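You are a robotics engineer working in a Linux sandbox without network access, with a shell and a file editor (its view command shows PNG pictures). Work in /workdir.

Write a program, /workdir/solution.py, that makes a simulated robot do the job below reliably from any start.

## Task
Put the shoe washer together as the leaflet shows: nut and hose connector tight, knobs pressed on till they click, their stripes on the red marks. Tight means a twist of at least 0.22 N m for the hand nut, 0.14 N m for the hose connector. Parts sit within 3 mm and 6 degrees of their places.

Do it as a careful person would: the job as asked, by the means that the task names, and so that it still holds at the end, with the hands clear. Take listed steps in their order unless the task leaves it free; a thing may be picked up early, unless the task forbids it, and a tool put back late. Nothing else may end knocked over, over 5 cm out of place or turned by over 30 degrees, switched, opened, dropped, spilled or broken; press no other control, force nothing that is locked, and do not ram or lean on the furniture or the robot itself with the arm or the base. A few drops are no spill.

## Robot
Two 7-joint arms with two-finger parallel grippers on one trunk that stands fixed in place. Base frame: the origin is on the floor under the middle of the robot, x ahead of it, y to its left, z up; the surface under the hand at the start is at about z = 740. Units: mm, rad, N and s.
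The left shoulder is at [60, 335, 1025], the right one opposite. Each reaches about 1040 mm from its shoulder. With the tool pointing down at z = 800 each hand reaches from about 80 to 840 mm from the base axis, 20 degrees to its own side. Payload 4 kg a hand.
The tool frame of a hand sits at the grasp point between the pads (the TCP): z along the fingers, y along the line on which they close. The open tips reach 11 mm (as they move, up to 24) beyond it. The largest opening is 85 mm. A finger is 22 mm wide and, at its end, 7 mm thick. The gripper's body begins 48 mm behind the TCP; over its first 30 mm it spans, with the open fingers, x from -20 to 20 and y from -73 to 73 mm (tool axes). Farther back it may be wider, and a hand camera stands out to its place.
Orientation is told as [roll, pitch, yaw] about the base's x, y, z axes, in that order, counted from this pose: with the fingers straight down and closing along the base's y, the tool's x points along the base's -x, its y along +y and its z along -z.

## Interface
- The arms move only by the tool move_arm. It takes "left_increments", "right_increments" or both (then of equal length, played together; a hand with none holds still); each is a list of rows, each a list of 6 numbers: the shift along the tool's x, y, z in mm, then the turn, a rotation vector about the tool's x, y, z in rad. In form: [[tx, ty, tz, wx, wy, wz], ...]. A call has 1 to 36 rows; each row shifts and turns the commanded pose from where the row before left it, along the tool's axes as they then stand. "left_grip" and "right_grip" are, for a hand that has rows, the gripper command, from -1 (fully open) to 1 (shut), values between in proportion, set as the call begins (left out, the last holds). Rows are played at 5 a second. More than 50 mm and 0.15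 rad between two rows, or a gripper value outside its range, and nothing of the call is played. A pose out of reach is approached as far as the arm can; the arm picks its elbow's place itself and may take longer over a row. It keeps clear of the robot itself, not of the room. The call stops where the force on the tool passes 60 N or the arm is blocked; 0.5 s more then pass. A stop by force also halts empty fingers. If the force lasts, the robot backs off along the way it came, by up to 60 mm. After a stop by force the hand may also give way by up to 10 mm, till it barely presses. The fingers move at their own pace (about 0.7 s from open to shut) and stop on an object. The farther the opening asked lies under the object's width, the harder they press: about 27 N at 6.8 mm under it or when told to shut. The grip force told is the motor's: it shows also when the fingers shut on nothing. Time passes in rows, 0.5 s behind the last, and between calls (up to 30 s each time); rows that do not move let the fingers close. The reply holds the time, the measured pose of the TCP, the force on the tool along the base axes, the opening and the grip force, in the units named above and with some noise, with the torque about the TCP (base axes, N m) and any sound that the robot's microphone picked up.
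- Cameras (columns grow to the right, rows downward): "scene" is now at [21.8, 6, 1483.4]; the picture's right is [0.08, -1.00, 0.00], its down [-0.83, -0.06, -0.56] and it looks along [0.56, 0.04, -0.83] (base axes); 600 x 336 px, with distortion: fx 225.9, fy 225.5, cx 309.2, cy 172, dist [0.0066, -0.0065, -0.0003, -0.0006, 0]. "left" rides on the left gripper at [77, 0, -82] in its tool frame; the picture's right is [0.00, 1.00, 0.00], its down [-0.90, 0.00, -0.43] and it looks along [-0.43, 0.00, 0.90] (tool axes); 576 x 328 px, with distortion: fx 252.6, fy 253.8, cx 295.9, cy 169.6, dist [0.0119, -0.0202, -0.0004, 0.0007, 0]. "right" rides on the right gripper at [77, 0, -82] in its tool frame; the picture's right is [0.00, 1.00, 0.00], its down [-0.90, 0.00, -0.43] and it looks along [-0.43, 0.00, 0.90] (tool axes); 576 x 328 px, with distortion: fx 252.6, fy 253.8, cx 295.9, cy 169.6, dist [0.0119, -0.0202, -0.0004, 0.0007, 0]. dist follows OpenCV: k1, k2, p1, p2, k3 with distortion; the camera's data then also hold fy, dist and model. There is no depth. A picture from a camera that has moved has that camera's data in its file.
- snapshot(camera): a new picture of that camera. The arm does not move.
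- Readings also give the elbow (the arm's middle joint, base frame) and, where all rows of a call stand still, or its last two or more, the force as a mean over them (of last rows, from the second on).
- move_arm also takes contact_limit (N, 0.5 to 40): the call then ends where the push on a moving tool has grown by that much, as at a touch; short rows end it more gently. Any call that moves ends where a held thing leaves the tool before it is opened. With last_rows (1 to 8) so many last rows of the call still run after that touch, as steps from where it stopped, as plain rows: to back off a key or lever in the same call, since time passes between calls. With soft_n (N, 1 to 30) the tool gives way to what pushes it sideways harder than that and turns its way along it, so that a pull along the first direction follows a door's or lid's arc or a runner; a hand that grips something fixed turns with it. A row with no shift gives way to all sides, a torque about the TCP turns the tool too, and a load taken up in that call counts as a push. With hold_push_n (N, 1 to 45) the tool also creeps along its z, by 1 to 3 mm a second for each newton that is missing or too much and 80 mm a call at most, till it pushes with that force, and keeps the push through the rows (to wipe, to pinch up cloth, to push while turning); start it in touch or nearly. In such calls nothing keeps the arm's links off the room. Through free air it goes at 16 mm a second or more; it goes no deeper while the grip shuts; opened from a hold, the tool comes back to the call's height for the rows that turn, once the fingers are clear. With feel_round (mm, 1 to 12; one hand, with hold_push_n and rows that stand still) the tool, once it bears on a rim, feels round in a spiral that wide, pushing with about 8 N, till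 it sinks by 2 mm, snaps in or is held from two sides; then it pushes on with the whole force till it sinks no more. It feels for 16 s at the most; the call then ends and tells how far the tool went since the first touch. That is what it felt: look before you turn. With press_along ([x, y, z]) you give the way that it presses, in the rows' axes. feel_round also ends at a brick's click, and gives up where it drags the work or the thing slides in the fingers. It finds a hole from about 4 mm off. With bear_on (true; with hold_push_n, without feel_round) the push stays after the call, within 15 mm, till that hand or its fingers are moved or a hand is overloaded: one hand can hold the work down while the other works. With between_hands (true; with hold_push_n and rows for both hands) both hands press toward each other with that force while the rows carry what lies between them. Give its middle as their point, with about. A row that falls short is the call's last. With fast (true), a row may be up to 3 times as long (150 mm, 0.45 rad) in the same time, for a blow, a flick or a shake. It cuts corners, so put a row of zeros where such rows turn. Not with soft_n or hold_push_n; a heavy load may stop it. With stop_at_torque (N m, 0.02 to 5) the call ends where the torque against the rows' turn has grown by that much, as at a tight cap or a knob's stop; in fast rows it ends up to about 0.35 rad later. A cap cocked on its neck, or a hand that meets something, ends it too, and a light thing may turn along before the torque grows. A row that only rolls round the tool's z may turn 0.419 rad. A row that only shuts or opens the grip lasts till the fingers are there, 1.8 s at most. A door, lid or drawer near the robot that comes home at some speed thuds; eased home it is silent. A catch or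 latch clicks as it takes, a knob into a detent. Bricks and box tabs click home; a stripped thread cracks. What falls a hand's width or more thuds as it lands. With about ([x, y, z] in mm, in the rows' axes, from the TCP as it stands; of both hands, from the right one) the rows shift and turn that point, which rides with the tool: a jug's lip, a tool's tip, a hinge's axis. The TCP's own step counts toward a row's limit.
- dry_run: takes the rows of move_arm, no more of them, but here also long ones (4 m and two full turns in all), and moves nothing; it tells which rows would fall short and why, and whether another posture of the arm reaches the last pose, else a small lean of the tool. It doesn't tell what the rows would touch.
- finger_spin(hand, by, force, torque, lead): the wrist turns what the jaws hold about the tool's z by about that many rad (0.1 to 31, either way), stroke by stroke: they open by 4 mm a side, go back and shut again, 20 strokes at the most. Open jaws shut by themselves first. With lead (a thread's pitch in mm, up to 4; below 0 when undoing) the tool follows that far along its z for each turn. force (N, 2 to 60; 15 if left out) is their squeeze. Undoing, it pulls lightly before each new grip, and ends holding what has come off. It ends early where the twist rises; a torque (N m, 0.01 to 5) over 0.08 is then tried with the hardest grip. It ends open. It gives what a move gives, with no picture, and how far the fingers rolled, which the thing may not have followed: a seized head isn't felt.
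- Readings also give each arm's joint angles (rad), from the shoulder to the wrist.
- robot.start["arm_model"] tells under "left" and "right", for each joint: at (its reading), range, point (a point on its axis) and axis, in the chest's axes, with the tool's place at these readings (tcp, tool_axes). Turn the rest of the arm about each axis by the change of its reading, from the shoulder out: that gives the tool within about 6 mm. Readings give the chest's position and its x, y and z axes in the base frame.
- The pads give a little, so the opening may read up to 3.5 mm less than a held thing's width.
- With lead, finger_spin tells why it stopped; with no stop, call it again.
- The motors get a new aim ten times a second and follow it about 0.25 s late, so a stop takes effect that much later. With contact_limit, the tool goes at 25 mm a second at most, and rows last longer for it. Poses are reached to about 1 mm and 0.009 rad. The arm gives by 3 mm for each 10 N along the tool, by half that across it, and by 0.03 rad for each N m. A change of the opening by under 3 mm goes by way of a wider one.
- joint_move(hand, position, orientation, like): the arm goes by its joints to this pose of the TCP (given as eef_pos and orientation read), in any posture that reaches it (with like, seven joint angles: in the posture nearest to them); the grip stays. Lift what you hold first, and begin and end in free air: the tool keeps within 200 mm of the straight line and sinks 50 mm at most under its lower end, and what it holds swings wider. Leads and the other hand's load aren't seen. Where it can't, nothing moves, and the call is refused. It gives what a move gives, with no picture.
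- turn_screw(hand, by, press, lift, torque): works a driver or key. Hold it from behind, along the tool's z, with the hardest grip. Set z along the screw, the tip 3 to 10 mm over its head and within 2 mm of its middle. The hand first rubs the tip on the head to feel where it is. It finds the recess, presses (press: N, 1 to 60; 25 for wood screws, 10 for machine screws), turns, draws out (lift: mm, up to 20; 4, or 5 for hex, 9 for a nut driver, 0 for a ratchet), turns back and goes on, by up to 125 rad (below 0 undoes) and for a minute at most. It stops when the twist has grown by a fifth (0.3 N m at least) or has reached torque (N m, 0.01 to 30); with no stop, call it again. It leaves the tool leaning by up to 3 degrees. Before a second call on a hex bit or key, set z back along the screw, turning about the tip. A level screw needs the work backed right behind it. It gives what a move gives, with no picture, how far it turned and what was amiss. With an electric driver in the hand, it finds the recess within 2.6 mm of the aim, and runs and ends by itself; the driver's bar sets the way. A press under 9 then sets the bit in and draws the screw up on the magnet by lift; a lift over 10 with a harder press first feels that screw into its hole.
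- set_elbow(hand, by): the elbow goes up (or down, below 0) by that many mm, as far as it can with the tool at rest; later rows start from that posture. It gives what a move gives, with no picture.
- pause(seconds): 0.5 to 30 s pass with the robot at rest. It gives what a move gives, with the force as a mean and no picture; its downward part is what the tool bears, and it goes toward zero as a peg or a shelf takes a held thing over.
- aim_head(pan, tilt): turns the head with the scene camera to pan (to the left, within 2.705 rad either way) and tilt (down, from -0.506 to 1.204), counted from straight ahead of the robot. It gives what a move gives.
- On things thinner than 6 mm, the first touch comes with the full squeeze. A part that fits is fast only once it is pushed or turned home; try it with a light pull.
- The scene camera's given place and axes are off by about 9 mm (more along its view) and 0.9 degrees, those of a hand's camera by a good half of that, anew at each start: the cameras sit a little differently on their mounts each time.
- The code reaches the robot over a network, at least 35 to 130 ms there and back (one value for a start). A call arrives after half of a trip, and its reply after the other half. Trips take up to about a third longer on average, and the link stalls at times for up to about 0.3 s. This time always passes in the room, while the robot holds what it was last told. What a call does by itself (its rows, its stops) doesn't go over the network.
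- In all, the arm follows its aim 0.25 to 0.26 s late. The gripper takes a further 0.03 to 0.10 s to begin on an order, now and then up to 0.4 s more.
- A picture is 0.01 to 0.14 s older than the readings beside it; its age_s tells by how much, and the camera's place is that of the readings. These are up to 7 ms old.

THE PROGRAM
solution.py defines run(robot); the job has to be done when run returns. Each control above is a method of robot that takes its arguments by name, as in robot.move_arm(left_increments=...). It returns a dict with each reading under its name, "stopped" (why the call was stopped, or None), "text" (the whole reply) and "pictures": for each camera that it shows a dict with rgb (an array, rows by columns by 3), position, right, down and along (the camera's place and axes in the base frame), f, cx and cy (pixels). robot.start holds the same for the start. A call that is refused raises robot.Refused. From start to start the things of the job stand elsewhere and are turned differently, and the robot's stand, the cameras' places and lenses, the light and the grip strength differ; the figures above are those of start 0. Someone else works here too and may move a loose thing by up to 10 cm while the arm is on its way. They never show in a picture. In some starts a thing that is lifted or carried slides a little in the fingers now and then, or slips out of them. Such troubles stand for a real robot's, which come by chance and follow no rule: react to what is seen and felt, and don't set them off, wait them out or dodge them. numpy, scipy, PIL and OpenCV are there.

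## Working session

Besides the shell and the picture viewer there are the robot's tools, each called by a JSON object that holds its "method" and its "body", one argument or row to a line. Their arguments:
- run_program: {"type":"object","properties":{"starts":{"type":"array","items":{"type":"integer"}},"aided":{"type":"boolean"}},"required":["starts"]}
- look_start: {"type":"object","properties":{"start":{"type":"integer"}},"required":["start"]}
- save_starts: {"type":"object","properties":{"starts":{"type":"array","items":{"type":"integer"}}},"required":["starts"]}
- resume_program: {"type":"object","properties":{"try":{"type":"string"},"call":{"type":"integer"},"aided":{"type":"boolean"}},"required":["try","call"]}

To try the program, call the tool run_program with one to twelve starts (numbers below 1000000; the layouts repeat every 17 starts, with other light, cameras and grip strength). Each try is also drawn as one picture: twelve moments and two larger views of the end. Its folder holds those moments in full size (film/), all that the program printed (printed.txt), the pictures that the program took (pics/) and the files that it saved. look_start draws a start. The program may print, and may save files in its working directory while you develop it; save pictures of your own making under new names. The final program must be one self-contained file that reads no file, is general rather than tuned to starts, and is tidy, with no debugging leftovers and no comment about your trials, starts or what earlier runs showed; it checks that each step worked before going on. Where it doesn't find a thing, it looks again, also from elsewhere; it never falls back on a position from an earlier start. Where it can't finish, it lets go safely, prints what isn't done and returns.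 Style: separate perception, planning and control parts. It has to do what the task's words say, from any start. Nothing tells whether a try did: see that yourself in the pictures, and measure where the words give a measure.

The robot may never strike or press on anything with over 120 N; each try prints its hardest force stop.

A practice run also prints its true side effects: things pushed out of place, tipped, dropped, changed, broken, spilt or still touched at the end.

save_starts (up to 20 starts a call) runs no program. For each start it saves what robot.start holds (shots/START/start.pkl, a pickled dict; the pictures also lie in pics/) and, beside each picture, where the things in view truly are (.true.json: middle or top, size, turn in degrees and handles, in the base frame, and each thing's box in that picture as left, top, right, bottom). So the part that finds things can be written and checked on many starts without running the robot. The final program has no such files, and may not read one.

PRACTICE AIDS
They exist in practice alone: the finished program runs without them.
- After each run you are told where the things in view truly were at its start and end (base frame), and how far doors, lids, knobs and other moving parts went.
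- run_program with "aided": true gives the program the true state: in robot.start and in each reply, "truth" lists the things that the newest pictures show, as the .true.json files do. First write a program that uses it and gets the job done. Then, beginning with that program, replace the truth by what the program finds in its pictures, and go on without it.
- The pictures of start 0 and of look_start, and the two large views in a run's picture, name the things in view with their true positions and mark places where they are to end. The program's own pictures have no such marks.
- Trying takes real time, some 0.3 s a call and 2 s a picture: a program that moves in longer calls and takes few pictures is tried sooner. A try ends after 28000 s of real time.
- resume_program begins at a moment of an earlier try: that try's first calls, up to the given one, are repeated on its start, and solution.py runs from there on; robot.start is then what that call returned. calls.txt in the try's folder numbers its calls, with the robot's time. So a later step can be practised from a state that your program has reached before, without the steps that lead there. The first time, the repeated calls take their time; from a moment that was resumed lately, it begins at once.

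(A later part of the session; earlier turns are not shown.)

{"method": "run_program", "body": {
  "starts": [215,205,206,207,208,209,210,211]
}}

```text
start 215: the program ran to its end; ended at 1450 s after 812 calls; force stops 0; side effects: none; picture: runs/020_start215/film.png
truly, at the start (base frame, mm): shoe washer middle [585.0, 163.0, 863.0], turned -89.0 degrees; wall brush middle [438.0, 803.0, 756.0], turned 13.0 degrees; wall brush middle [538.0, 684.0, 755.0], turned 149.0 degrees; lint filter middle [763.0, 515.0, 825.0], turned 0.0 degrees; wall brush middle [626.0, 456.0, 825.0], turned 59.0 degrees; wall brush middle [574.0, -200.0, 825.0], turned 67.0 degrees; wall brush middle [467.0, -161.0, 825.0], turned -170.0 degrees; lint filter middle [432.0, -317.0, 825.0], turned 178.0 degrees; wall brush middle [748.0, -195.0, 825.0], turned 72.0 degrees; wash disc middle [500.0, 420.0, 755.0], turned -87.0 degrees; black brush ring middle [542.0, -67.0, 755.0], turned -80.0 degrees; spindle spacer middle [775.0, 438.0, 748.0], turned -176.0 degrees; orange brush ring middle [679.0, -77.0, 755.0], turned 1.0 degrees; spindle spacer middle [692.0, 405.0, 748.0], turned -8.0 degrees; yellow brush ring middle [422.0, -75.0, 755.0], turned -100.0 degrees; soap cup middle [891.0, -49.0, 758.0], turned 162.0 degrees
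truly, at the end (base frame, mm): shoe washer middle [585.0, 163.0, 863.0], turned -89.0 degrees; wall brush middle [645.0, 73.0, 910.0], turned -134.0 degrees; wall brush middle [683.0, 164.0, 910.0], turned -90.0 degrees; lint filter middle [552.0, 297.0, 910.0], turned 1.0 degrees; wall brush middle [460.0, 253.0, 910.0], turned 45.0 degrees; wall brush middle [463.0, 70.0, 910.0], turned 136.0 degrees; wall brush middle [643.0, 256.0, 910.0], turned -44.0 degrees; lint filter middle [555.0, 29.0, 910.0], turned -179.0 degrees; wall brush middle [424.0, 161.0, 910.0], turned 91.0 degrees; wash disc middle [553.0, 163.0, 819.0], turned -90.0 degrees; black brush ring middle [553.0, 163.0, 849.0], turned -89.0 degrees; orange brush ring middle [553.0, 163.0, 895.0], turned 0.0 degrees; yellow brush ring middle [553.0, 163.0, 941.0], turned -90.0 degrees; soap cup middle [744.0, 132.0, 993.0], turned 180.0 degrees; hand nut middle [553.0, 163.0, 967.0], turned 62.0 degrees; hose connector middle [745.0, 66.0, 992.0], turned -149.0 degrees
100 stroke  resisted=False angle=-1.40 height=0.18 z=0.88 F=[0.00 -1.30 1.80] M=[0.01 0.00 -0.03] w=28.10
t1408 r2368 c776 p100 stroke  resisted=False angle=-1.40 height=0 z=0.40 F=[0.90 -2.20 0.80] M=[-0.05 -0.01 0.00] w=28.20
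t1418 r2398 c781 p100 stroke  resisted=False angle=-1.40 height=0 z=-0.02 F=[2.00 -0.70 0.70] M=[0.09 -0.01 -0.01] w=28.00
t1426 r2416 c786 p100 stroke  resisted=True angle=0.08 height=0 z=1.01 F=[-0.80 -1.10 0.50] M=[0.05 0.00 -0.23] w=28.10
t1428 r2420 c787 p100 tighten  angle=-0.02 z=0.74 twist=0.22 F=[-0.30 0.90 1.40]
t1428 r2424 c788 p100 tighten  angle=-0.07 z=0.70 twist=0.36 F=[0.30 0.50 3.40]
t1431 r2429 c791 p101 washer  share=0.98 moved=[-0.42 0.33 -0.00] doubt=[0.20 0.38 0.11]
t1431 r2429 c791 p101 seated hose connector  share=1.00 overlap=0.44 views=1.00 error=[-0.21 -0.17 -2.73 -0.42]
t1442 r2441 c800 p104 washer  share=0.94 moved=[0.00 0.09 0.02] doubt=[0.09 0.10 0.05]
t1442 r2441 c800 p104 washer  share=0.92 moved=[-0.31 -0.24 0.04] doubt=[0.10 0.09 0.06]
t1442 r2441 c800 p104 washer  share=0.95 moved=[0.37 0.06 -0.01] doubt=[0.10 0.08 0.05]
t1442 r2441 c800 p104 seated hand nut  share=0.90 overlap=0.62 views=3.00 error=[-0.33 -0.06 -1.13 13.64]
t1442 r2442 c800 p104 seated wall brush  share=0.69 overlap=0.85 views=2.04 error=[-1.13 -0.09 0.54 -3.11]
t1442 r2442 c800 p104 seated wall brush  share=0.70 overlap=0.83 views=2.08 error=[0.84 -0.22 0.41 1.40]
t1442 r2442 c800 p104 seated wall brush  share=0.75 overlap=0.83 views=1.68 error=[-1.13 0.39 0.19 -3.48]
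t1442 r2442 c800 p104 seated wall brush  share=0.69 overlap=0.80 views=2.74 error=[-0.87 -0.76 1.43 -2.48]
t1442 r2442 c800 p104 seated wall brush  share=0.73 overlap=0.84 views=2.82 error=[0.86 -1.33 1.86 2.99]
t1442 r2443 c800 p104 seated wall brush  share=0.74 overlap=0.83 views=2.73 error=[0.06 -0.30 1.23 -0.30]
t1442 r2443 c800 p104 seated lint filter  share=0.59 overlap=0.62 views=2.61 error=[1.39 -0.40 0.94 3.48]
t1442 r2443 c800 p104 seated lint filter  share=0.63 overlap=0.82 views=2.45 error=[-0.93 -0.30 0.40 -3.11]
t1442 r2443 c800 p104 seated knob  share=0.93 overlap=0.86 views=3.00 error=[-0.09 -0.19 -0.04 0.72]
t1442 r2444 c800 p104 seated knob  share=0.88 overlap=0.86 views=3.00 error=[-0.05 -0.14 -0.26 0.36]
t1442 r2444 c800 p104 seated soap cup  share=0.87 overlap=0.69 views=3.00 error=[-0.30 0.15 -0.02 -0.78]
t1442 r2444 c800 p104 seated hose connector  share=0.81 overlap=0.59 views=3.00 error=[-0.22 -0.07 0.08 -0.86]
The shoe washer is together.

start 205: the program ran to its end; ended at 1574 s after 813 calls; force stops 0; side effects: none; picture: runs/020_start205/film.png
truly, at the start (base frame, mm): shoe washer middle [465.0, 13.0, 863.0], turned -87.0 degrees; wall brush middle [424.0, 521.0, 825.0], turned 51.0 degrees; wall brush middle [676.0, 422.0, 825.0], turned -35.0 degrees; lint filter middle [622.0, 351.0, 825.0], turned 118.0 degrees; wall brush middle [536.0, 415.0, 835.0], turned -90.0 degrees; wall brush middle [482.0, -349.0, 825.0], turned -79.0 degrees; wall brush middle [419.0, -416.0, 835.0], turned -125.0 degrees; lint filter middle [774.0, -263.0, 825.0], turned 13.0 degrees; wall brush middle [636.0, -308.0, 756.0], turned -16.0 degrees; wash disc middle [345.0, 289.0, 755.0], turned 88.0 degrees; black brush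 ring middle [440.0, -230.0, 755.0], turned -101.0 degrees; spindle spacer middle [583.0, 252.0, 748.0], turned 153.0 degrees; orange brush ring middle [569.0, -258.0, 755.0], turned -94.0 degrees; spindle spacer middle [456.0, 263.0, 748.0], turned -77.0 degrees; yellow brush ring middle [314.0, -264.0, 755.0], turned -87.0 degrees; soap cup middle [702.0, -188.0, 758.0], turned 177.0 degrees
truly, at the end (base frame, mm): shoe washer middle [465.0, 13.0, 863.0], turned -87.0 degrees; wall brush middle [338.0, 97.0, 910.0], turned 48.0 degrees; wall brush middle [520.0, 108.0, 910.0], turned -42.0 degrees; lint filter middle [441.0, -123.0, 910.0], turned -176.0 degrees; wall brush middle [305.0, 3.0, 910.0], turned 93.0 degrees; wall brush middle [531.0, -76.0, 910.0], turned -132.0 degrees; wall brush middle [348.0, -85.0, 910.0], turned 138.0 degrees; lint filter middle [427.0, 145.0, 910.0], turned 3.0 degrees; wall brush middle [563.0, 18.0, 910.0], turned -87.0 degrees; wash disc middle [434.0, 11.0, 819.0], turned 93.0 degrees; black brush ring middle [434.0, 11.0, 849.0], turned -87.0 degrees; orange brush ring middle [434.0, 11.0, 895.0], turned -87.0 degrees; yellow brush ring middle [434.0, 11.0, 941.0], turned -87.0 degrees; soap cup middle [625.0, -12.0, 993.0], turned 93.0 degrees; hand nut middle [434.0, 11.0, 967.0], turned -168.0 degrees; hose connector middle [629.0, -78.0, 992.0], turned -92.0 degrees
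e angle=-2.40 height=0.76 z=0.96 F=[0.80 3.10 -0.50] M=[-0.02 0.06 0.00] w=28.30
t1535 r2690 c793 p104 stroke  resisted=True angle=0.40 height=0.68 z=0.78 F=[0.40 0.00 1.70] M=[0.01 0.02 -0.11] w=28.00
t1536 r2695 c794 p104 tighten  angle=0.30 z=0.76 twist=0.26 F=[3.20 -2.10 0.20]
t1537 r2700 c795 p104 tighten  angle=0.25 z=0.66 twist=0.26 F=[2.20 -1.40 0.50]
t1538 r2705 c796 p104 tighten  angle=0.20 z=0.66 twist=0.24 F=[1.80 -1.20 0.50]
t1539 r2709 c797 p104 tighten  angle=0.15 z=0.66 twist=0.23 F=[2.60 -2.70 0.20]
t1540 r2714 c798 p104 tighten  angle=0.10 z=0.66 twist=0.32 F=[1.80 -1.20 2.00]
t1541 r2717 c799 p104 again  twist=0.30
t1544 r2722 c802 p105 washer  share=0.98 moved=[0.22 0.30 -0.11] doubt=[0.08 0.09 0.04]
t1544 r2722 c802 p105 seated hose connector  share=1.00 overlap=0.77 views=1.00 error=[-0.28 0.30 -1.56 0.24]
t1564 r2735 c813 p108 washer  share=0.96 moved=[0.13 -0.03 0.01] doubt=[0.08 0.09 0.05]
t1564 r2735 c813 p108 washer  share=0.96 moved=[0.69 -0.17 0.01] doubt=[0.08 0.08 0.05]
t1564 r2736 c813 p108 washer  share=0.96 moved=[0.22 0.13 -0.04] doubt=[0.09 0.10 0.04]
t1564 r2736 c813 p108 seated hand nut  share=0.76 overlap=0.55 views=3.00 error=[0.23 -0.63 -1.35 9.36]
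t1564 r2736 c813 p108 seated wall brush  share=0.79 overlap=0.88 views=2.03 error=[0.14 -1.03 -0.11 -2.72]
t1564 r2736 c813 p108 seated wall brush  share=0.81 overlap=0.83 views=2.87 error=[-0.41 -0.80 0.65 0.71]
t1564 r2737 c813 p108 seated wall brush  share=0.75 overlap=0.87 views=2.68 error=[1.96 0.37 -0.64 5.29]
t1564 r2737 c813 p108 seated wall brush  share=0.81 overlap=0.80 views=2.47 error=[-0.51 0.60 0.26 -0.39]
t1564 r2737 c813 p108 seated wall brush  share=0.71 overlap=0.85 views=2.65 error=[-0.02 0.68 0.06 0.65]
t1564 r2737 c813 p108 seated wall brush  share=0.75 overlap=0.82 views=2.41 error=[0.12 -0.23 0.55 -0.99]
t1564 r2738 c813 p108 seated lint filter  share=0.72 overlap=0.86 views=2.84 error=[-0.07 -0.75 0.81 1.21]
t1564 r2738 c813 p108 seated lint filter  share=0.78 overlap=0.88 views=2.40 error=[-1.24 0.68 -2.55 -5.42]
t1564 r2738 c813 p108 seated knob  share=0.91 overlap=0.88 views=2.05 error=[0.26 -0.51 0.26 1.24]
t1564 r2739 c813 p108 seated knob  share=0.87 overlap=0.83 views=2.76 error=[0.32 0.10 0.11 -0.99]
t1564 r2739 c813 p108 seated soap cup  share=0.99 overlap=0.58 views=2.94 error=[0.17 0.41 -0.62 0.08]
t1564 r2739 c813 p108 seated hose connector  share=0.96 overlap=0.69 views=3.00 error=[-0.12 -0.12 -0.28 -1.95]
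The shoe washer is together.

start 206: the program ran to its end; ended at 1368 s after 747 calls; force stops 0; side effects: none; picture: runs/020_start206/film.png
truly, at the start (base frame, mm): shoe washer middle [409.0, -65.0, 863.0], turned -94.0 degrees; wall brush middle [571.0, 319.0, 825.0], turned -103.0 degrees; wall brush middle [538.0, 258.0, 825.0], turned -23.0 degrees; lint filter middle [660.0, 133.0, 825.0], turned 116.0 degrees; wall brush middle [494.0, 476.0, 825.0], turned 71.0 degrees; wall brush middle [240.0, -526.0, 825.0], turned 103.0 degrees; wall brush middle [288.0, -415.0, 825.0], turned -33.0 degrees; lint filter middle [370.0, -523.0, 825.0], turned 33.0 degrees; wall brush middle [652.0, -397.0, 825.0], turned 86.0 degrees; wash disc middle [296.0, 207.0, 755.0], turned -97.0 degrees; black brush ring middle [400.0, -300.0, 755.0], turned -90.0 degrees; spindle spacer middle [422.0, 206.0, 748.0], turned -66.0 degrees; orange brush ring middle [553.0, -306.0, 755.0], turned -97.0 degrees; spindle spacer middle [342.0, 442.0, 748.0], turned -113.0 degrees; yellow brush ring middle [290.0, -308.0, 755.0], turned 80.0 degrees; hand nut middle [576.0, 152.0, 751.0], turned -62.0 degrees
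truly, at the end (base frame, mm): shoe washer middle [409.0, -64.0, 863.0], turned -94.0 degrees; wall brush middle [249.0, -54.0, 910.0], turned 86.0 degrees; wall brush middle [292.0, 35.0, 910.0], turned 41.0 degrees; lint filter middle [385.0, 72.0, 910.0], turned -4.0 degrees; wall brush middle [475.0, 23.0, 910.0], turned -48.0 degrees; wall brush middle [507.0, -71.0, 910.0], turned -94.0 degrees; wall brush middle [463.0, -159.0, 910.0], turned -139.0 degrees; lint filter middle [369.0, -196.0, 910.0], turned 176.0 degrees; wall brush middle [281.0, -148.0, 910.0], turned 131.0 degrees; wash disc middle [377.0, -62.0, 819.0], turned 176.0 degrees; black brush ring middle [377.0, -63.0, 849.0], turned -3.0 degrees; orange brush ring middle [377.0, -63.0, 895.0], turned -94.0 degrees; yellow brush ring middle [378.0, -63.0, 941.0], turned 86.0 degrees; soap cup middle [565.0, -107.0, 993.0], turned 176.0 degrees; hand nut middle [377.0, -62.0, 967.0], turned -85.0 degrees; hose connector middle [561.0, -174.0, 992.0], turned 126.0 degrees
.00 2.80] M=[-0.02 0.02 0.00] w=28.60
t1324 r2347 c725 p99 stroke  resisted=False angle=-2.40 height=1.13 z=1.38 F=[-0.70 -0.30 0.20] M=[-0.02 -0.01 0.00] w=29.00
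t1336 r2384 c730 p99 stroke  resisted=True angle=0.34 height=0.66 z=0.28 F=[1.10 2.00 -1.00] M=[-0.04 -0.04 -0.07] w=28.20
t1337 r2390 c731 p99 tighten  angle=0.24 z=0.28 twist=0.25 F=[-0.10 2.80 0.50]
t1338 r2394 c732 p99 tighten  angle=0.19 z=0.28 twist=0.26 F=[1.90 3.00 -0.20]
t1339 r2398 c733 p99 tighten  angle=0.14 z=0.18 twist=0.27 F=[-2.70 0.60 0.60]
t1340 r2401 c734 p99 again  twist=0.24
t1341 r2405 c735 p99 tighten  angle=0.09 z=0.18 twist=0.42 F=[-1.90 1.90 0.90]
t1344 r2410 c738 p100 washer  share=0.96 moved=[0.17 -0.15 -0.14] doubt=[0.08 0.14 0.05]
t1344 r2410 c738 p100 seated hose connector  share=1.00 overlap=0.78 views=1.00 error=[-0.35 0.24 -1.46 0.36]
t1359 r2423 c747 p103 washer  share=0.97 moved=[0.10 0.20 -0.08] doubt=[0.08 0.08 0.05]
t1359 r2423 c747 p103 washer  share=0.98 moved=[0.55 -0.12 -0.03] doubt=[0.09 0.08 0.05]
t1359 r2423 c747 p103 washer  share=0.99 moved=[-0.13 0.44 -0.04] doubt=[0.09 0.10 0.04]
t1359 r2423 c747 p103 seated hand nut  share=0.78 overlap=0.49 views=3.00 error=[0.33 -0.02 -0.38 5.24]
t1359 r2423 c747 p103 seated wall brush  share=0.87 overlap=0.82 views=2.16 error=[-1.30 1.05 -0.27 -5.53]
t1359 r2424 c747 p103 seated wall brush  share=0.81 overlap=0.82 views=2.70 error=[0.32 -1.74 1.48 -2.35]
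t1359 r2424 c747 p103 seated wall brush  share=0.67 overlap=0.89 views=2.07 error=[-1.01 -1.10 0.64 -3.57]
t1359 r2424 c747 p103 seated wall brush  share=0.86 overlap=0.82 views=2.54 error=[1.00 -0.33 0.89 1.70]
t1359 r2424 c747 p103 seated wall brush  share=0.76 overlap=0.84 views=2.72 error=[0.79 0.22 0.71 1.25]
t1359 r2425 c747 p103 seated wall brush  share=0.84 overlap=0.82 views=2.44 error=[-0.29 0.48 0.48 -0.37]
t1359 r2425 c747 p103 seated lint filter  share=0.73 overlap=0.92 views=2.93 error=[0.33 -1.25 0.50 3.25]
t1359 r2425 c747 p103 seated lint filter  share=0.82 overlap=0.84 views=2.77 error=[-0.05 0.13 0.40 1.27]
t1359 r2425 c747 p103 seated knob  share=0.98 overlap=0.82 views=2.15 error=[-0.07 0.01 0.10 -0.72]
t1359 r2426 c747 p103 seated knob  share=0.85 overlap=0.83 views=3.00 error=[-0.06 -0.09 0.39 -1.66]
t1359 r2426 c747 p103 seated soap cup  share=0.96 overlap=0.36 views=2.74 error=[-0.20 0.23 0.22 -0.68]
t1359 r2426 c747 p103 seated hose connector  share=0.96 overlap=0.60 views=2.02 error=[0.41 0.00 0.11 -0.88]
The shoe washer is together.

start 207: the program ran to its end; ended at 1617 s after 910 calls; force stops 0; side effects: none; picture: runs/020_start207/film.png
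truly, at the start (base frame, mm): shoe washer middle [570.0, -56.0, 863.0], turned -92.0 degrees; wall brush middle [433.0, 490.0, 825.0], turned 4.0 degrees; wall brush middle [585.0, 432.0, 825.0], turned 13.0 degrees; lint filter middle [494.0, 434.0, 825.0], turned -80.0 degrees; wall brush middle [780.0, 385.0, 788.0], turned 38.0 degrees; wall brush middle [453.0, -382.0, 825.0], turned 102.0 degrees; wall brush middle [640.0, -527.0, 825.0], turned 68.0 degrees; lint filter middle [642.0, -391.0, 825.0], turned 58.0 degrees; wall brush middle [632.0, -287.0, 825.0], turned -85.0 degrees; wash disc middle [454.0, 203.0, 755.0], turned -94.0 degrees; black brush ring middle [552.0, -293.0, 755.0], turned -92.0 degrees; spindle spacer middle [843.0, 77.0, 748.0], turned -74.0 degrees; orange brush ring middle [767.0, -316.0, 755.0], turned 47.0 degrees; spindle spacer middle [579.0, 219.0, 748.0], turned -139.0 degrees; yellow brush ring middle [424.0, -297.0, 755.0], turned -92.0 degrees; soap cup middle [789.0, -418.0, 758.0], turned -26.0 degrees
truly, at the end (base frame, mm): shoe washer middle [570.0, -57.0, 863.0], turned -92.0 degrees; wall brush middle [632.0, 32.0, 910.0], turned -47.0 degrees; wall brush middle [450.0, 38.0, 910.0], turned 43.0 degrees; lint filter middle [543.0, 78.0, 910.0], turned -2.0 degrees; wall brush middle [667.0, -60.0, 910.0], turned -92.0 degrees; wall brush middle [409.0, -51.0, 910.0], turned 88.0 degrees; wall brush middle [444.0, -144.0, 910.0], turned 133.0 degrees; lint filter middle [534.0, -190.0, 910.0], turned 178.0 degrees; wall brush middle [627.0, -150.0, 910.0], turned -137.0 degrees; wash disc middle [538.0, -56.0, 819.0], turned -93.0 degrees; black brush ring middle [538.0, -56.0, 849.0], turned -3.0 degrees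; orange brush ring middle [538.0, -56.0, 895.0], turned 88.0 degrees; yellow brush ring middle [538.0, -56.0, 941.0], turned -93.0 degrees; soap cup middle [727.0, -95.0, 993.0], turned -2.0 degrees; hand nut middle [538.0, -56.0, 967.0], turned -11.0 degrees; hose connector middle [725.0, -162.0, 992.0], turned -159.0 degrees
rue angle=0.40 height=0.47 z=0.98 F=[-0.20 1.30 0.30] M=[-0.03 0.00 -0.15] w=28.10
t1589 r2618 c891 p105 tighten  angle=0.30 z=0.98 twist=0.18 F=[0.00 0.10 1.40]
t1590 r2621 c892 p105 tighten  angle=0.25 z=0.98 twist=0.24 F=[-2.00 0.80 3.00]
t1591 r2625 c893 p105 tighten  angle=0.20 z=0.78 twist=0.23 F=[0.50 2.10 2.70]
t1592 r2628 c894 p105 tighten  angle=0.15 z=0.68 twist=0.24 F=[-3.20 0.20 2.20]
t1593 r2631 c895 p105 tighten  angle=0.10 z=0.67 twist=0.30 F=[-2.10 -0.60 0.70]
t1594 r2636 c896 p105 again  twist=0.26
t1595 r2639 c897 p105 tighten  angle=0.05 z=0.66 twist=0.34 F=[-1.50 0.30 0.30]
t1596 r2641 c898 p105 again  twist=0.34
t1598 r2644 c901 p106 washer  share=0.95 moved=[0.22 -0.27 -0.23] doubt=[0.09 0.11 0.04]
t1598 r2644 c901 p106 seated hose connector  share=0.96 overlap=0.76 views=1.00 error=[-0.68 0.67 -0.43 0.41]
t1609 r2653 c910 p109 washer  share=0.99 moved=[0.25 -0.65 -0.15] doubt=[0.09 0.09 0.05]
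t1609 r2653 c910 p109 washer  share=0.97 moved=[-0.17 -0.14 -0.17] doubt=[0.10 0.10 0.05]
t1609 r2653 c910 p109 washer  share=0.99 moved=[0.07 -0.95 -0.23] doubt=[0.08 0.08 0.05]
t1609 r2654 c910 p109 seated hand nut  share=0.87 overlap=0.59 views=3.00 error=[-0.50 0.49 -0.13 11.56]
t1609 r2654 c910 p109 seated wall brush  share=0.79 overlap=0.86 views=1.90 error=[0.07 -1.02 1.03 -1.53]
t1609 r2654 c910 p109 seated wall brush  share=0.91 overlap=0.84 views=2.40 error=[-0.30 -0.97 0.51 -2.50]
t1609 r2654 c910 p109 seated wall brush  share=0.77 overlap=0.88 views=2.00 error=[1.35 -0.40 0.92 3.68]
t1609 r2654 c910 p109 seated wall brush  share=0.73 overlap=0.82 views=2.51 error=[0.67 0.31 0.73 1.03]
t1609 r2655 c910 p109 seated wall brush  share=0.80 overlap=0.84 views=2.72 error=[0.14 -1.05 1.20 -2.85]
t1609 r2655 c910 p109 seated wall brush  share=0.76 overlap=0.82 views=2.65 error=[1.69 0.02 0.04 2.30]
t1609 r2655 c910 p109 seated lint filter  share=0.86 overlap=0.89 views=2.29 error=[0.89 0.54 0.16 4.76]
t1609 r2655 c910 p109 seated lint filter  share=0.74 overlap=0.70 views=2.93 error=[-0.27 -1.24 0.57 -4.92]
t1609 r2656 c910 p109 seated knob  share=0.98 overlap=0.86 views=3.00 error=[0.17 -0.91 0.12 -0.95]
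t1609 r2656 c910 p109 seated knob  share=0.95 overlap=0.84 views=3.00 error=[0.14 -1.22 -0.07 3.51]
t1609 r2656 c910 p109 seated soap cup  share=0.90 overlap=0.53 views=2.99 error=[0.66 0.22 -0.17 0.20]
t1609 r2656 c910 p109 seated hose connector  share=0.89 overlap=0.58 views=3.00 error=[-0.33 0.73 0.09 0.40]
The shoe washer is together.

start 208: the program ran to its end; ended at 1792 s after 981 calls; force stops 0; side effects: none; picture: runs/020_start208/film.png
truly, at the start (base frame, mm): shoe washer middle [471.0, 10.0, 863.0], turned -92.0 degrees; wall brush middle [576.0, 498.0, 825.0], turned 163.0 degrees; wall brush middle [483.0, 254.0, 756.0], turned -17.0 degrees; lint filter middle [499.0, 498.0, 825.0], turned -119.0 degrees; wall brush middle [577.0, 257.0, 755.0], turned 24.0 degrees; wall brush middle [315.0, -397.0, 835.0], turned -92.0 degrees; wall brush middle [754.0, -348.0, 825.0], turned 29.0 degrees; lint filter middle [310.0, -477.0, 825.0], turned -153.0 degrees; wall brush middle [677.0, -222.0, 755.0], turned 180.0 degrees; wash disc middle [342.0, 265.0, 755.0], turned -90.0 degrees; black brush ring middle [448.0, -278.0, 755.0], turned -97.0 degrees; spindle spacer middle [304.0, 510.0, 748.0], turned 179.0 degrees; orange brush ring middle [561.0, -258.0, 755.0], turned -90.0 degrees; spindle spacer middle [434.0, 231.0, 748.0], turned -66.0 degrees; yellow brush ring middle [326.0, -224.0, 755.0], turned -95.0 degrees; soap cup middle [761.0, -174.0, 758.0], turned 48.0 degrees
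truly, at the end (base frame, mm): shoe washer middle [471.0, 10.0, 863.0], turned -92.0 degrees; wall brush middle [352.0, 105.0, 910.0], turned 43.0 degrees; wall brush middle [534.0, 99.0, 910.0], turned -47.0 degrees; lint filter middle [436.0, -106.0, 886.0], turned 178.0 degrees; wall brush middle [528.0, -83.0, 910.0], turned -137.0 degrees; wall brush middle [311.0, 16.0, 910.0], turned 88.0 degrees; wall brush middle [345.0, -77.0, 910.0], turned 133.0 degrees; lint filter middle [445.0, 145.0, 910.0], turned -2.0 degrees; wall brush middle [569.0, 6.0, 910.0], turned -92.0 degrees; wash disc middle [440.0, 11.0, 819.0], turned 179.0 degrees; black brush ring middle [440.0, 11.0, 849.0], turned -91.0 degrees; orange brush ring middle [440.0, 11.0, 895.0], turned -93.0 degrees; yellow brush ring middle [440.0, 11.0, 941.0], turned -92.0 degrees; soap cup middle [628.0, -29.0, 993.0], turned -2.0 degrees; hand nut middle [440.0, 11.0, 967.0], turned -127.0 degrees; hose connector middle [626.0, -95.0, 992.0], turned 60.0 degrees
-0.80 height=0.98 z=0.92 F=[-1.90 0.70 -0.50] M=[0.00 0.03 -0.03] w=27.70
t1754 r2878 c961 p122 stroke  resisted=True angle=0.28 height=0.86 z=1.20 F=[0.20 0.30 1.60] M=[-0.02 0.07 -0.15] w=28.10
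t1755 r2882 c962 p122 tighten  angle=0.18 z=1.20 twist=0.18 F=[3.30 0.70 0.10]
t1756 r2886 c963 p122 tighten  angle=0.13 z=1.09 twist=0.18 F=[3.10 0.40 0.90]
t1757 r2890 c964 p122 tighten  angle=0.08 z=1.09 twist=0.21 F=[0.00 -0.30 0.80]
t1758 r2894 c965 p122 tighten  angle=0.03 z=1.10 twist=0.23 F=[1.50 2.10 -0.20]
t1759 r2898 c966 p122 tighten  angle=-0.02 z=1.12 twist=0.28 F=[1.00 2.40 0.60]
t1760 r2902 c967 p122 again  twist=0.28
t1763 r2906 c970 p123 washer  share=0.96 moved=[0.09 0.50 -0.04] doubt=[0.12 0.10 0.06]
t1763 r2906 c970 p123 seated hose connector  share=0.95 overlap=0.83 views=1.00 error=[0.08 -0.98 -1.01 -0.78]
t1784 r2920 c981 p126 washer  share=0.95 moved=[0.63 0.22 0.01] doubt=[0.09 0.08 0.05]
t1784 r2921 c981 p126 washer  share=0.97 moved=[0.36 0.01 0.02] doubt=[0.08 0.08 0.05]
t1784 r2921 c981 p126 washer  share=0.95 moved=[0.33 -0.24 -0.00] doubt=[0.09 0.10 0.04]
t1784 r2921 c981 p126 seated hand nut  share=0.73 overlap=0.72 views=3.00 error=[-0.48 -0.25 -0.58 -1.44]
t1784 r2921 c981 p126 seated wall brush  share=0.75 overlap=0.87 views=2.05 error=[-0.29 -1.31 1.11 -0.37]
t1784 r2921 c981 p126 seated wall brush  share=0.86 overlap=0.85 views=2.24 error=[-0.76 -0.49 -0.53 -5.65]
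t1784 r2922 c981 p126 seated wall brush  share=0.70 overlap=0.86 views=2.85 error=[1.27 -0.27 0.14 4.76]
t1784 r2922 c981 p126 seated wall brush  share=0.81 overlap=0.84 views=2.51 error=[-0.96 0.02 0.05 -3.51]
t1784 r2922 c981 p126 seated wall brush  share=0.73 overlap=0.85 views=2.39 error=[0.05 -0.25 0.30 -1.19]
t1784 r2922 c981 p126 seated wall brush  share=0.71 overlap=0.84 views=2.68 error=[-0.18 -0.09 1.13 0.85]
t1784 r2922 c981 p126 seated lint filter  share=0.77 overlap=0.91 views=2.89 error=[0.27 -0.19 0.01 -3.58]
t1784 r2923 c981 p126 seated lint filter  share=0.54 overlap=0.77 views=2.89 error=[-0.73 0.60 3.88 0.70]
t1784 r2923 c981 p126 seated knob  share=0.94 overlap=0.93 views=3.00 error=[0.35 -0.40 0.10 -0.00]
t1784 r2924 c981 p126 seated knob  share=0.82 overlap=0.93 views=3.00 error=[0.34 -0.22 -0.07 -0.52]
t1784 r2924 c981 p126 seated soap cup  share=0.96 overlap=0.84 views=2.99 error=[-0.09 0.37 -0.50 -0.08]
t1784 r2924 c981 p126 seated hose connector  share=0.93 overlap=0.78 views=3.00 error=[-0.33 -0.22 -0.14 -0.43]
The shoe washer is together.

start 209: the program ran to its end; ended at 2015 s after 1041 calls; force stops 0; side effects: none; picture: runs/020_start209/film.png
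truly, at the start (base frame, mm): shoe washer middle [436.0, 1.0, 863.0], turned -86.0 degrees; wall brush middle [532.0, 419.0, 835.0], turned 86.0 degrees; wall brush middle [416.0, 633.0, 755.0], turned -144.0 degrees; lint filter middle [581.0, 364.0, 825.0], turned 168.0 degrees; wall brush middle [433.0, 531.0, 756.0], turned -149.0 degrees; wall brush middle [263.0, -474.0, 825.0], turned -144.0 degrees; wall brush middle [684.0, -341.0, 825.0], turned 143.0 degrees; lint filter middle [484.0, -476.0, 825.0], turned -48.0 degrees; wall brush middle [600.0, -399.0, 825.0], turned 12.0 degrees; wash disc middle [337.0, 279.0, 755.0], turned -83.0 degrees; black brush ring middle [395.0, -248.0, 755.0], turned -14.0 degrees; spindle spacer middle [484.0, 271.0, 748.0], turned 145.0 degrees; orange brush ring middle [529.0, -244.0, 755.0], turned -95.0 degrees; spindle spacer middle [456.0, 332.0, 748.0], turned -12.0 degrees; yellow brush ring middle [255.0, -232.0, 755.0], turned -86.0 degrees; soap cup middle [582.0, -338.0, 758.0], turned 64.0 degrees
truly, at the end (base frame, mm): shoe washer middle [436.0, 1.0, 863.0], turned -86.0 degrees; wall brush middle [490.0, 95.0, 910.0], turned -41.0 degrees; wall brush middle [533.0, 7.0, 910.0], turned -87.0 degrees; lint filter middle [397.0, 133.0, 910.0], turned 4.0 degrees; wall brush middle [501.0, -86.0, 910.0], turned -132.0 degrees; wall brush middle [276.0, -9.0, 910.0], turned 94.0 degrees; wall brush middle [308.0, 85.0, 910.0], turned 49.0 degrees; lint filter middle [413.0, -134.0, 910.0], turned -176.0 degrees; wall brush middle [319.0, -97.0, 910.0], turned 139.0 degrees; wash disc middle [405.0, -1.0, 819.0], turned -86.0 degrees; black brush ring middle [405.0, -1.0, 849.0], turned 4.0 degrees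; orange brush ring middle [404.0, -1.0, 895.0], turned -86.0 degrees; yellow brush ring middle [405.0, -1.0, 941.0], turned -86.0 degrees; soap cup middle [596.0, -22.0, 993.0], turned -176.0 degrees; hand nut middle [405.0, -1.0, 967.0], turned -45.0 degrees; hose connector middle [601.0, -89.0, 992.0], turned 143.0 degrees
 resisted=True angle=0.35 height=0.30 z=0.48 F=[0.10 1.80 0.70] M=[0.01 -0.07 -0.11] w=28.00
t1974 r3307 c1017 p128 tighten  angle=0.25 z=0.49 twist=0.19 F=[1.20 2.10 0.20]
t1975 r3312 c1018 p128 tighten  angle=0.20 z=0.38 twist=0.23 F=[0.30 1.80 0.90]
t1976 r3316 c1019 p128 tighten  angle=0.15 z=0.38 twist=0.25 F=[-0.10 2.70 0.40]
t1977 r3321 c1020 p128 tighten  angle=0.10 z=0.37 twist=0.22 F=[0.60 3.60 -0.50]
t1978 r3325 c1021 p128 tighten  angle=0.05 z=0.38 twist=0.21 F=[0.80 2.90 -0.10]
t1979 r3330 c1022 p128 tighten  angle=-0.00 z=0.39 twist=0.33 F=[1.30 2.10 -0.70]
t1980 r3333 c1023 p128 again  twist=0.32
t1982 r3339 c1026 p129 washer  share=0.92 moved=[0.48 -0.49 -0.03] doubt=[0.09 0.14 0.06]
t1982 r3339 c1026 p129 seated hose connector  share=0.99 overlap=0.83 views=1.00 error=[0.13 -1.01 -1.14 -1.05]
t2005 r3354 c1037 p132 washer  share=0.97 moved=[-0.50 -0.14 -0.04] doubt=[0.08 0.08 0.05]
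t2005 r3355 c1037 p132 washer  share=0.95 moved=[0.01 -0.04 -0.03] doubt=[0.07 0.08 0.05]
t2005 r3355 c1037 p132 washer  share=0.94 moved=[-0.71 -0.27 -0.07] doubt=[0.09 0.09 0.04]
t2005 r3355 c1037 p132 seated hand nut  share=0.77 overlap=0.66 views=3.00 error=[0.26 -0.53 -1.00 -5.78]
t2005 r3355 c1037 p132 seated wall brush  share=0.52 overlap=0.88 views=2.84 error=[0.68 -0.47 0.20 2.08]
t2005 r3356 c1037 p132 seated wall brush  share=0.77 overlap=0.83 views=2.86 error=[-0.39 -0.47 1.76 -0.82]
t2005 r3356 c1037 p132 seated wall brush  share=0.83 overlap=0.82 views=2.55 error=[-0.24 -0.91 0.36 -0.99]
t2005 r3356 c1037 p132 seated wall brush  share=0.76 overlap=0.87 views=2.05 error=[-0.51 -1.18 1.07 -2.57]
t2005 r3357 c1037 p132 seated wall brush  share=0.73 overlap=0.84 views=2.44 error=[-0.03 -0.50 0.47 -1.59]
t2005 r3357 c1037 p132 seated wall brush  share=0.65 overlap=0.86 views=2.69 error=[0.82 -0.58 0.18 -1.41]
t2005 r3357 c1037 p132 seated lint filter  share=0.67 overlap=0.87 views=2.87 error=[1.10 -1.05 1.87 4.75]
t2005 r3358 c1037 p132 seated lint filter  share=0.59 overlap=0.90 views=2.52 error=[-0.67 -0.68 -0.48 -3.25]
t2005 r3358 c1037 p132 seated knob  share=0.86 overlap=0.91 views=2.23 error=[-0.30 -0.86 0.15 1.34]
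t2005 r3359 c1037 p132 seated knob  share=0.26 overlap=0.00 views=2.94 error=[0.21 -0.01 1.12 -168.07]
t2005 r3359 c1037 p132 seated soap cup  share=0.98 overlap=0.81 views=3.00 error=[-1.01 -0.28 -0.58 0.55]
t2005 r3360 c1037 p132 seated hose connector  share=0.88 overlap=0.70 views=3.00 error=[-0.66 0.01 -0.42 0.25]
Not fitted: knob.

start 210: the program ran to its end; ended at 1313 s after 719 calls; force stops 0; side effects: none; picture: runs/020_start210/film.png
truly, at the start (base frame, mm): shoe washer middle [432.0, 0.0, 863.0], turned -90.0 degrees; wall brush middle [316.0, 516.0, 825.0], turned 38.0 degrees; wall brush middle [611.0, 375.0, 825.0], turned -40.0 degrees; lint filter middle [386.0, 525.0, 825.0], turned -42.0 degrees; wall brush middle [583.0, 202.0, 825.0], turned 104.0 degrees; wall brush middle [367.0, -332.0, 825.0], turned -113.0 degrees; wall brush middle [680.0, -299.0, 825.0], turned 16.0 degrees; lint filter middle [740.0, -131.0, 825.0], turned 91.0 degrees; wall brush middle [396.0, -471.0, 825.0], turned 157.0 degrees; wash disc middle [297.0, 272.0, 755.0], turned -75.0 degrees; black brush ring middle [405.0, -228.0, 755.0], turned 103.0 degrees; spindle spacer middle [474.0, 218.0, 748.0], turned -23.0 degrees; orange brush ring middle [543.0, -287.0, 755.0], turned -124.0 degrees; spindle spacer middle [608.0, 480.0, 748.0], turned 87.0 degrees; yellow brush ring middle [269.0, -237.0, 755.0], turned 84.0 degrees; soap cup middle [270.0, -333.0, 758.0], turned -70.0 degrees
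truly, at the end (base frame, mm): shoe washer middle [431.0, 0.0, 863.0], turned -90.0 degrees; wall brush middle [491.0, 92.0, 910.0], turned -44.0 degrees; wall brush middle [530.0, 0.0, 910.0], turned -90.0 degrees; lint filter middle [401.0, 134.0, 910.0], turned 1.0 degrees; wall brush middle [309.0, 91.0, 910.0], turned 45.0 degrees; wall brush middle [491.0, -92.0, 910.0], turned -135.0 degrees; wall brush middle [270.0, -1.0, 910.0], turned 90.0 degrees; lint filter middle [400.0, -135.0, 910.0], turned 180.0 degrees; wall brush middle [309.0, -91.0, 910.0], turned 135.0 degrees; wash disc middle [400.0, 0.0, 819.0], turned -90.0 degrees; black brush ring middle [400.0, 0.0, 849.0], turned 91.0 degrees; orange brush ring middle [400.0, 0.0, 895.0], turned -90.0 degrees; yellow brush ring middle [400.0, 0.0, 941.0], turned 89.0 degrees; soap cup middle [590.0, -33.0, 993.0], turned 0.0 degrees; hand nut middle [400.0, 0.0, 967.0], turned 8.0 degrees; hose connector middle [590.0, -100.0, 992.0], turned -26.0 degrees
  resisted=False angle=-1.10 height=0.85 z=1.56 F=[-1.90 -2.20 0.60] M=[0.03 -0.01 0.00] w=27.90
t1277 r2321 c700 p82 stroke  resisted=True angle=0.30 height=0.62 z=0.15 F=[-0.80 -0.40 -0.40] M=[-0.05 0.04 -0.25] w=28.70
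t1279 r2330 c701 p82 tighten  angle=0.20 z=0.05 twist=0.14 F=[1.00 -0.90 -1.80]
t1280 r2334 c702 p82 tighten  angle=0.15 z=0.05 twist=0.24 F=[0.40 -1.00 -3.30]
t1281 r2339 c703 p82 tighten  angle=0.10 z=0.05 twist=0.18 F=[-1.00 -1.00 -3.30]
t1282 r2345 c704 p82 tighten  angle=0.05 z=0.06 twist=0.21 F=[-0.20 2.00 -0.20]
t1283 r2349 c705 p82 tighten  angle=0.00 z=0.06 twist=0.31 F=[-1.00 -0.40 -0.40]
t1284 r2352 c706 p82 again  twist=0.30
t1288 r2356 c709 p83 washer  share=0.96 moved=[0.08 0.44 -0.06] doubt=[0.10 0.09 0.06]
t1288 r2357 c709 p83 seated hose connector  share=0.99 overlap=0.86 views=1.00 error=[-0.67 0.22 -0.58 0.16]
t1299 r2368 c718 p86 washer  share=0.97 moved=[0.25 0.09 -0.05] doubt=[0.09 0.09 0.04]
t1299 r2368 c718 p86 washer  share=0.96 moved=[0.53 0.30 0.00] doubt=[0.09 0.08 0.05]
t1299 r2368 c718 p86 washer  share=0.97 moved=[0.94 -0.15 0.02] doubt=[0.12 0.10 0.05]
t1299 r2368 c718 p86 seated hand nut  share=0.74 overlap=0.63 views=3.00 error=[-0.49 0.59 -1.16 2.80]
t1299 r2368 c718 p86 seated wall brush  share=0.89 overlap=0.90 views=1.47 error=[0.55 -0.86 -0.05 3.98]
t1299 r2369 c718 p86 seated wall brush  share=0.72 overlap=0.83 views=1.93 error=[-0.33 -1.03 0.90 -1.10]
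t1299 r2369 c718 p86 seated wall brush  share=0.85 overlap=0.84 views=2.79 error=[-0.80 0.06 1.24 -1.82]
t1299 r2369 c718 p86 seated wall brush  share=0.81 overlap=0.86 views=2.65 error=[-0.14 -0.14 0.79 -1.50]
t1299 r2369 c718 p86 seated wall brush  share=0.78 overlap=0.82 views=1.38 error=[0.17 -0.40 1.45 1.27]
t1299 r2370 c718 p86 seated wall brush  share=0.88 overlap=0.82 views=2.67 error=[-0.43 0.51 1.04 -0.81]
t1299 r2370 c718 p86 seated lint filter  share=0.69 overlap=0.92 views=2.80 error=[0.87 -0.87 1.40 -1.09]
t1299 r2370 c718 p86 seated lint filter  share=0.70 overlap=0.88 views=2.72 error=[0.00 0.30 0.76 -1.04]
t1299 r2370 c718 p86 seated knob  share=0.95 overlap=0.91 views=3.00 error=[0.40 -0.26 0.20 -0.12]
t1299 r2371 c718 p86 seated knob  share=0.96 overlap=0.90 views=3.00 error=[0.28 -0.08 0.36 -1.79]
t1299 r2371 c718 p86 seated soap cup  share=0.97 overlap=0.79 views=2.99 error=[0.33 0.14 0.16 0.01]
t1299 r2371 c718 p86 seated hose connector  share=0.94 overlap=0.75 views=3.00 error=[-0.17 0.05 0.61 -0.65]
The shoe washer is together.

start 211: the program ran to its end; ended at 1492 s after 810 calls; force stops 0; side effects: none; picture: runs/020_start211/film.png
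truly, at the start (base frame, mm): shoe washer middle [399.0, -14.0, 863.0], turned -89.0 degrees; wall brush middle [600.0, 437.0, 825.0], turned 124.0 degrees; wall brush middle [480.0, 247.0, 825.0], turned 61.0 degrees; lint filter middle [591.0, 369.0, 825.0], turned -66.0 degrees; wall brush middle [497.0, 513.0, 825.0], turned -164.0 degrees; wall brush middle [236.0, -474.0, 825.0], turned 26.0 degrees; wall brush middle [436.0, -566.0, 756.0], turned 177.0 degrees; lint filter middle [686.0, -294.0, 825.0], turned -33.0 degrees; wall brush middle [506.0, -473.0, 825.0], turned 2.0 degrees; wash disc middle [356.0, 265.0, 755.0], turned -96.0 degrees; black brush ring middle [399.0, -247.0, 755.0], turned -91.0 degrees; spindle spacer middle [583.0, 252.0, 748.0], turned -57.0 degrees; orange brush ring middle [539.0, -262.0, 755.0], turned -72.0 degrees; spindle spacer middle [699.0, 141.0, 748.0], turned 139.0 degrees; yellow brush ring middle [275.0, -251.0, 755.0], turned 88.0 degrees; soap cup middle [274.0, -340.0, 758.0], turned -66.0 degrees
truly, at the end (base frame, mm): shoe washer middle [399.0, -14.0, 863.0], turned -89.0 degrees; wall brush middle [274.0, 76.0, 910.0], turned 46.0 degrees; wall brush middle [238.0, -17.0, 910.0], turned 91.0 degrees; lint filter middle [365.0, 120.0, 910.0], turned 1.0 degrees; wall brush middle [457.0, 79.0, 910.0], turned -44.0 degrees; wall brush middle [460.0, -105.0, 910.0], turned -134.0 degrees; wall brush middle [496.0, -12.0, 910.0], turned -89.0 degrees; lint filter middle [369.0, -148.0, 910.0], turned -179.0 degrees; wall brush middle [277.0, -107.0, 910.0], turned 136.0 degrees; wash disc middle [367.0, -14.0, 819.0], turned -89.0 degrees; black brush ring middle [367.0, -15.0, 849.0], turned 4.0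 degrees; orange brush ring middle [367.0, -14.0, 895.0], turned 1.0 degrees; yellow brush ring middle [367.0, -15.0, 941.0], turned 90.0 degrees; soap cup middle [558.0, -44.0, 993.0], turned 1.0 degrees; hand nut middle [367.0, -14.0, 967.0], turned -169.0 degrees; hose connector middle [559.0, -111.0, 992.0], turned -28.0 degrees
5 F=[-0.40 0.60 0.00] M=[-0.03 0.01 -0.08] w=28.90
t1459 r2835 c792 p90 tighten  angle=0.17 z=0.15 twist=0.13 F=[1.00 -2.60 -0.60]
t1460 r2839 c793 p90 tighten  angle=0.07 z=0.15 twist=0.03 F=[1.70 -3.20 0.30]
t1461 r2844 c794 p90 stroke  resisted=True angle=-0.02 height=0.34 z=0.15 F=[0.60 -0.70 0.80] M=[-0.05 -0.02 -0.09] w=28.00
t1462 r2849 c795 p90 tighten  angle=-0.12 z=0.05 twist=0.22 F=[0.90 -0.90 -0.50]
t1463 r2854 c796 p90 tighten  angle=-0.17 z=0.05 twist=0.24 F=[-1.00 -2.40 1.50]
t1464 r2858 c797 p90 tighten  angle=-0.22 z=0.05 twist=0.23 F=[3.10 -1.00 0.00]
t1465 r2862 c798 p90 tighten  angle=-0.27 z=0.05 twist=0.35 F=[0.80 -2.70 0.20]
t1468 r2866 c801 p91 washer  share=0.91 moved=[-0.06 0.03 -0.14] doubt=[0.09 0.15 0.06]
t1468 r2866 c801 p91 seated hose connector  share=0.98 overlap=0.75 views=1.00 error=[-0.44 0.42 -1.49 0.45]
t1482 r2878 c810 p94 washer  share=0.96 moved=[-0.09 -0.29 -0.05] doubt=[0.08 0.09 0.05]
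t1482 r2878 c810 p94 washer  share=0.94 moved=[-0.10 0.42 -0.08] doubt=[0.09 0.11 0.05]
t1482 r2878 c810 p94 washer  share=0.96 moved=[0.23 -0.18 -0.08] doubt=[0.08 0.08 0.05]
t1482 r2878 c810 p94 seated hand nut  share=0.73 overlap=0.63 views=3.00 error=[-0.46 0.19 -0.70 1.90]
t1482 r2878 c810 p94 seated wall brush  share=0.71 overlap=0.83 views=2.88 error=[-0.15 -1.00 0.68 -2.28]
t1482 r2879 c810 p94 seated wall brush  share=0.78 overlap=0.86 views=1.32 error=[1.09 -1.21 0.69 6.43]
t1482 r2879 c810 p94 seated wall brush  share=0.70 overlap=0.81 views=2.67 error=[0.94 0.00 1.26 1.97]
t1482 r2879 c810 p94 seated wall brush  share=0.88 overlap=0.81 views=2.53 error=[-0.82 0.82 -1.69 -3.92]
t1482 r2879 c810 p94 seated wall brush  share=0.78 overlap=0.82 views=2.52 error=[2.12 0.42 0.24 4.63]
t1482 r2879 c810 p94 seated wall brush  share=0.69 overlap=0.82 views=2.49 error=[0.74 -0.65 0.82 2.23]
t1482 r2880 c810 p94 seated lint filter  share=0.70 overlap=0.70 views=2.91 error=[-0.26 -0.04 -0.33 -5.69]
t1482 r2880 c810 p94 seated lint filter  share=0.69 overlap=0.91 views=2.92 error=[1.13 -0.47 -0.00 3.48]
t1482 r2880 c810 p94 seated knob  share=0.96 overlap=0.86 views=3.00 error=[-0.03 -0.14 -0.13 -1.19]
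t1482 r2881 c810 p94 seated knob  share=0.89 overlap=0.87 views=3.00 error=[-0.11 0.02 0.11 0.47]
t1482 r2881 c810 p94 seated soap cup  share=0.99 overlap=0.60 views=2.98 error=[-0.63 -0.02 0.08 -0.41]
t1482 r2881 c810 p94 seated hose connector  share=0.98 overlap=0.61 views=1.96 error=[0.45 0.10 0.01 0.58]
The shoe washer is together.
```

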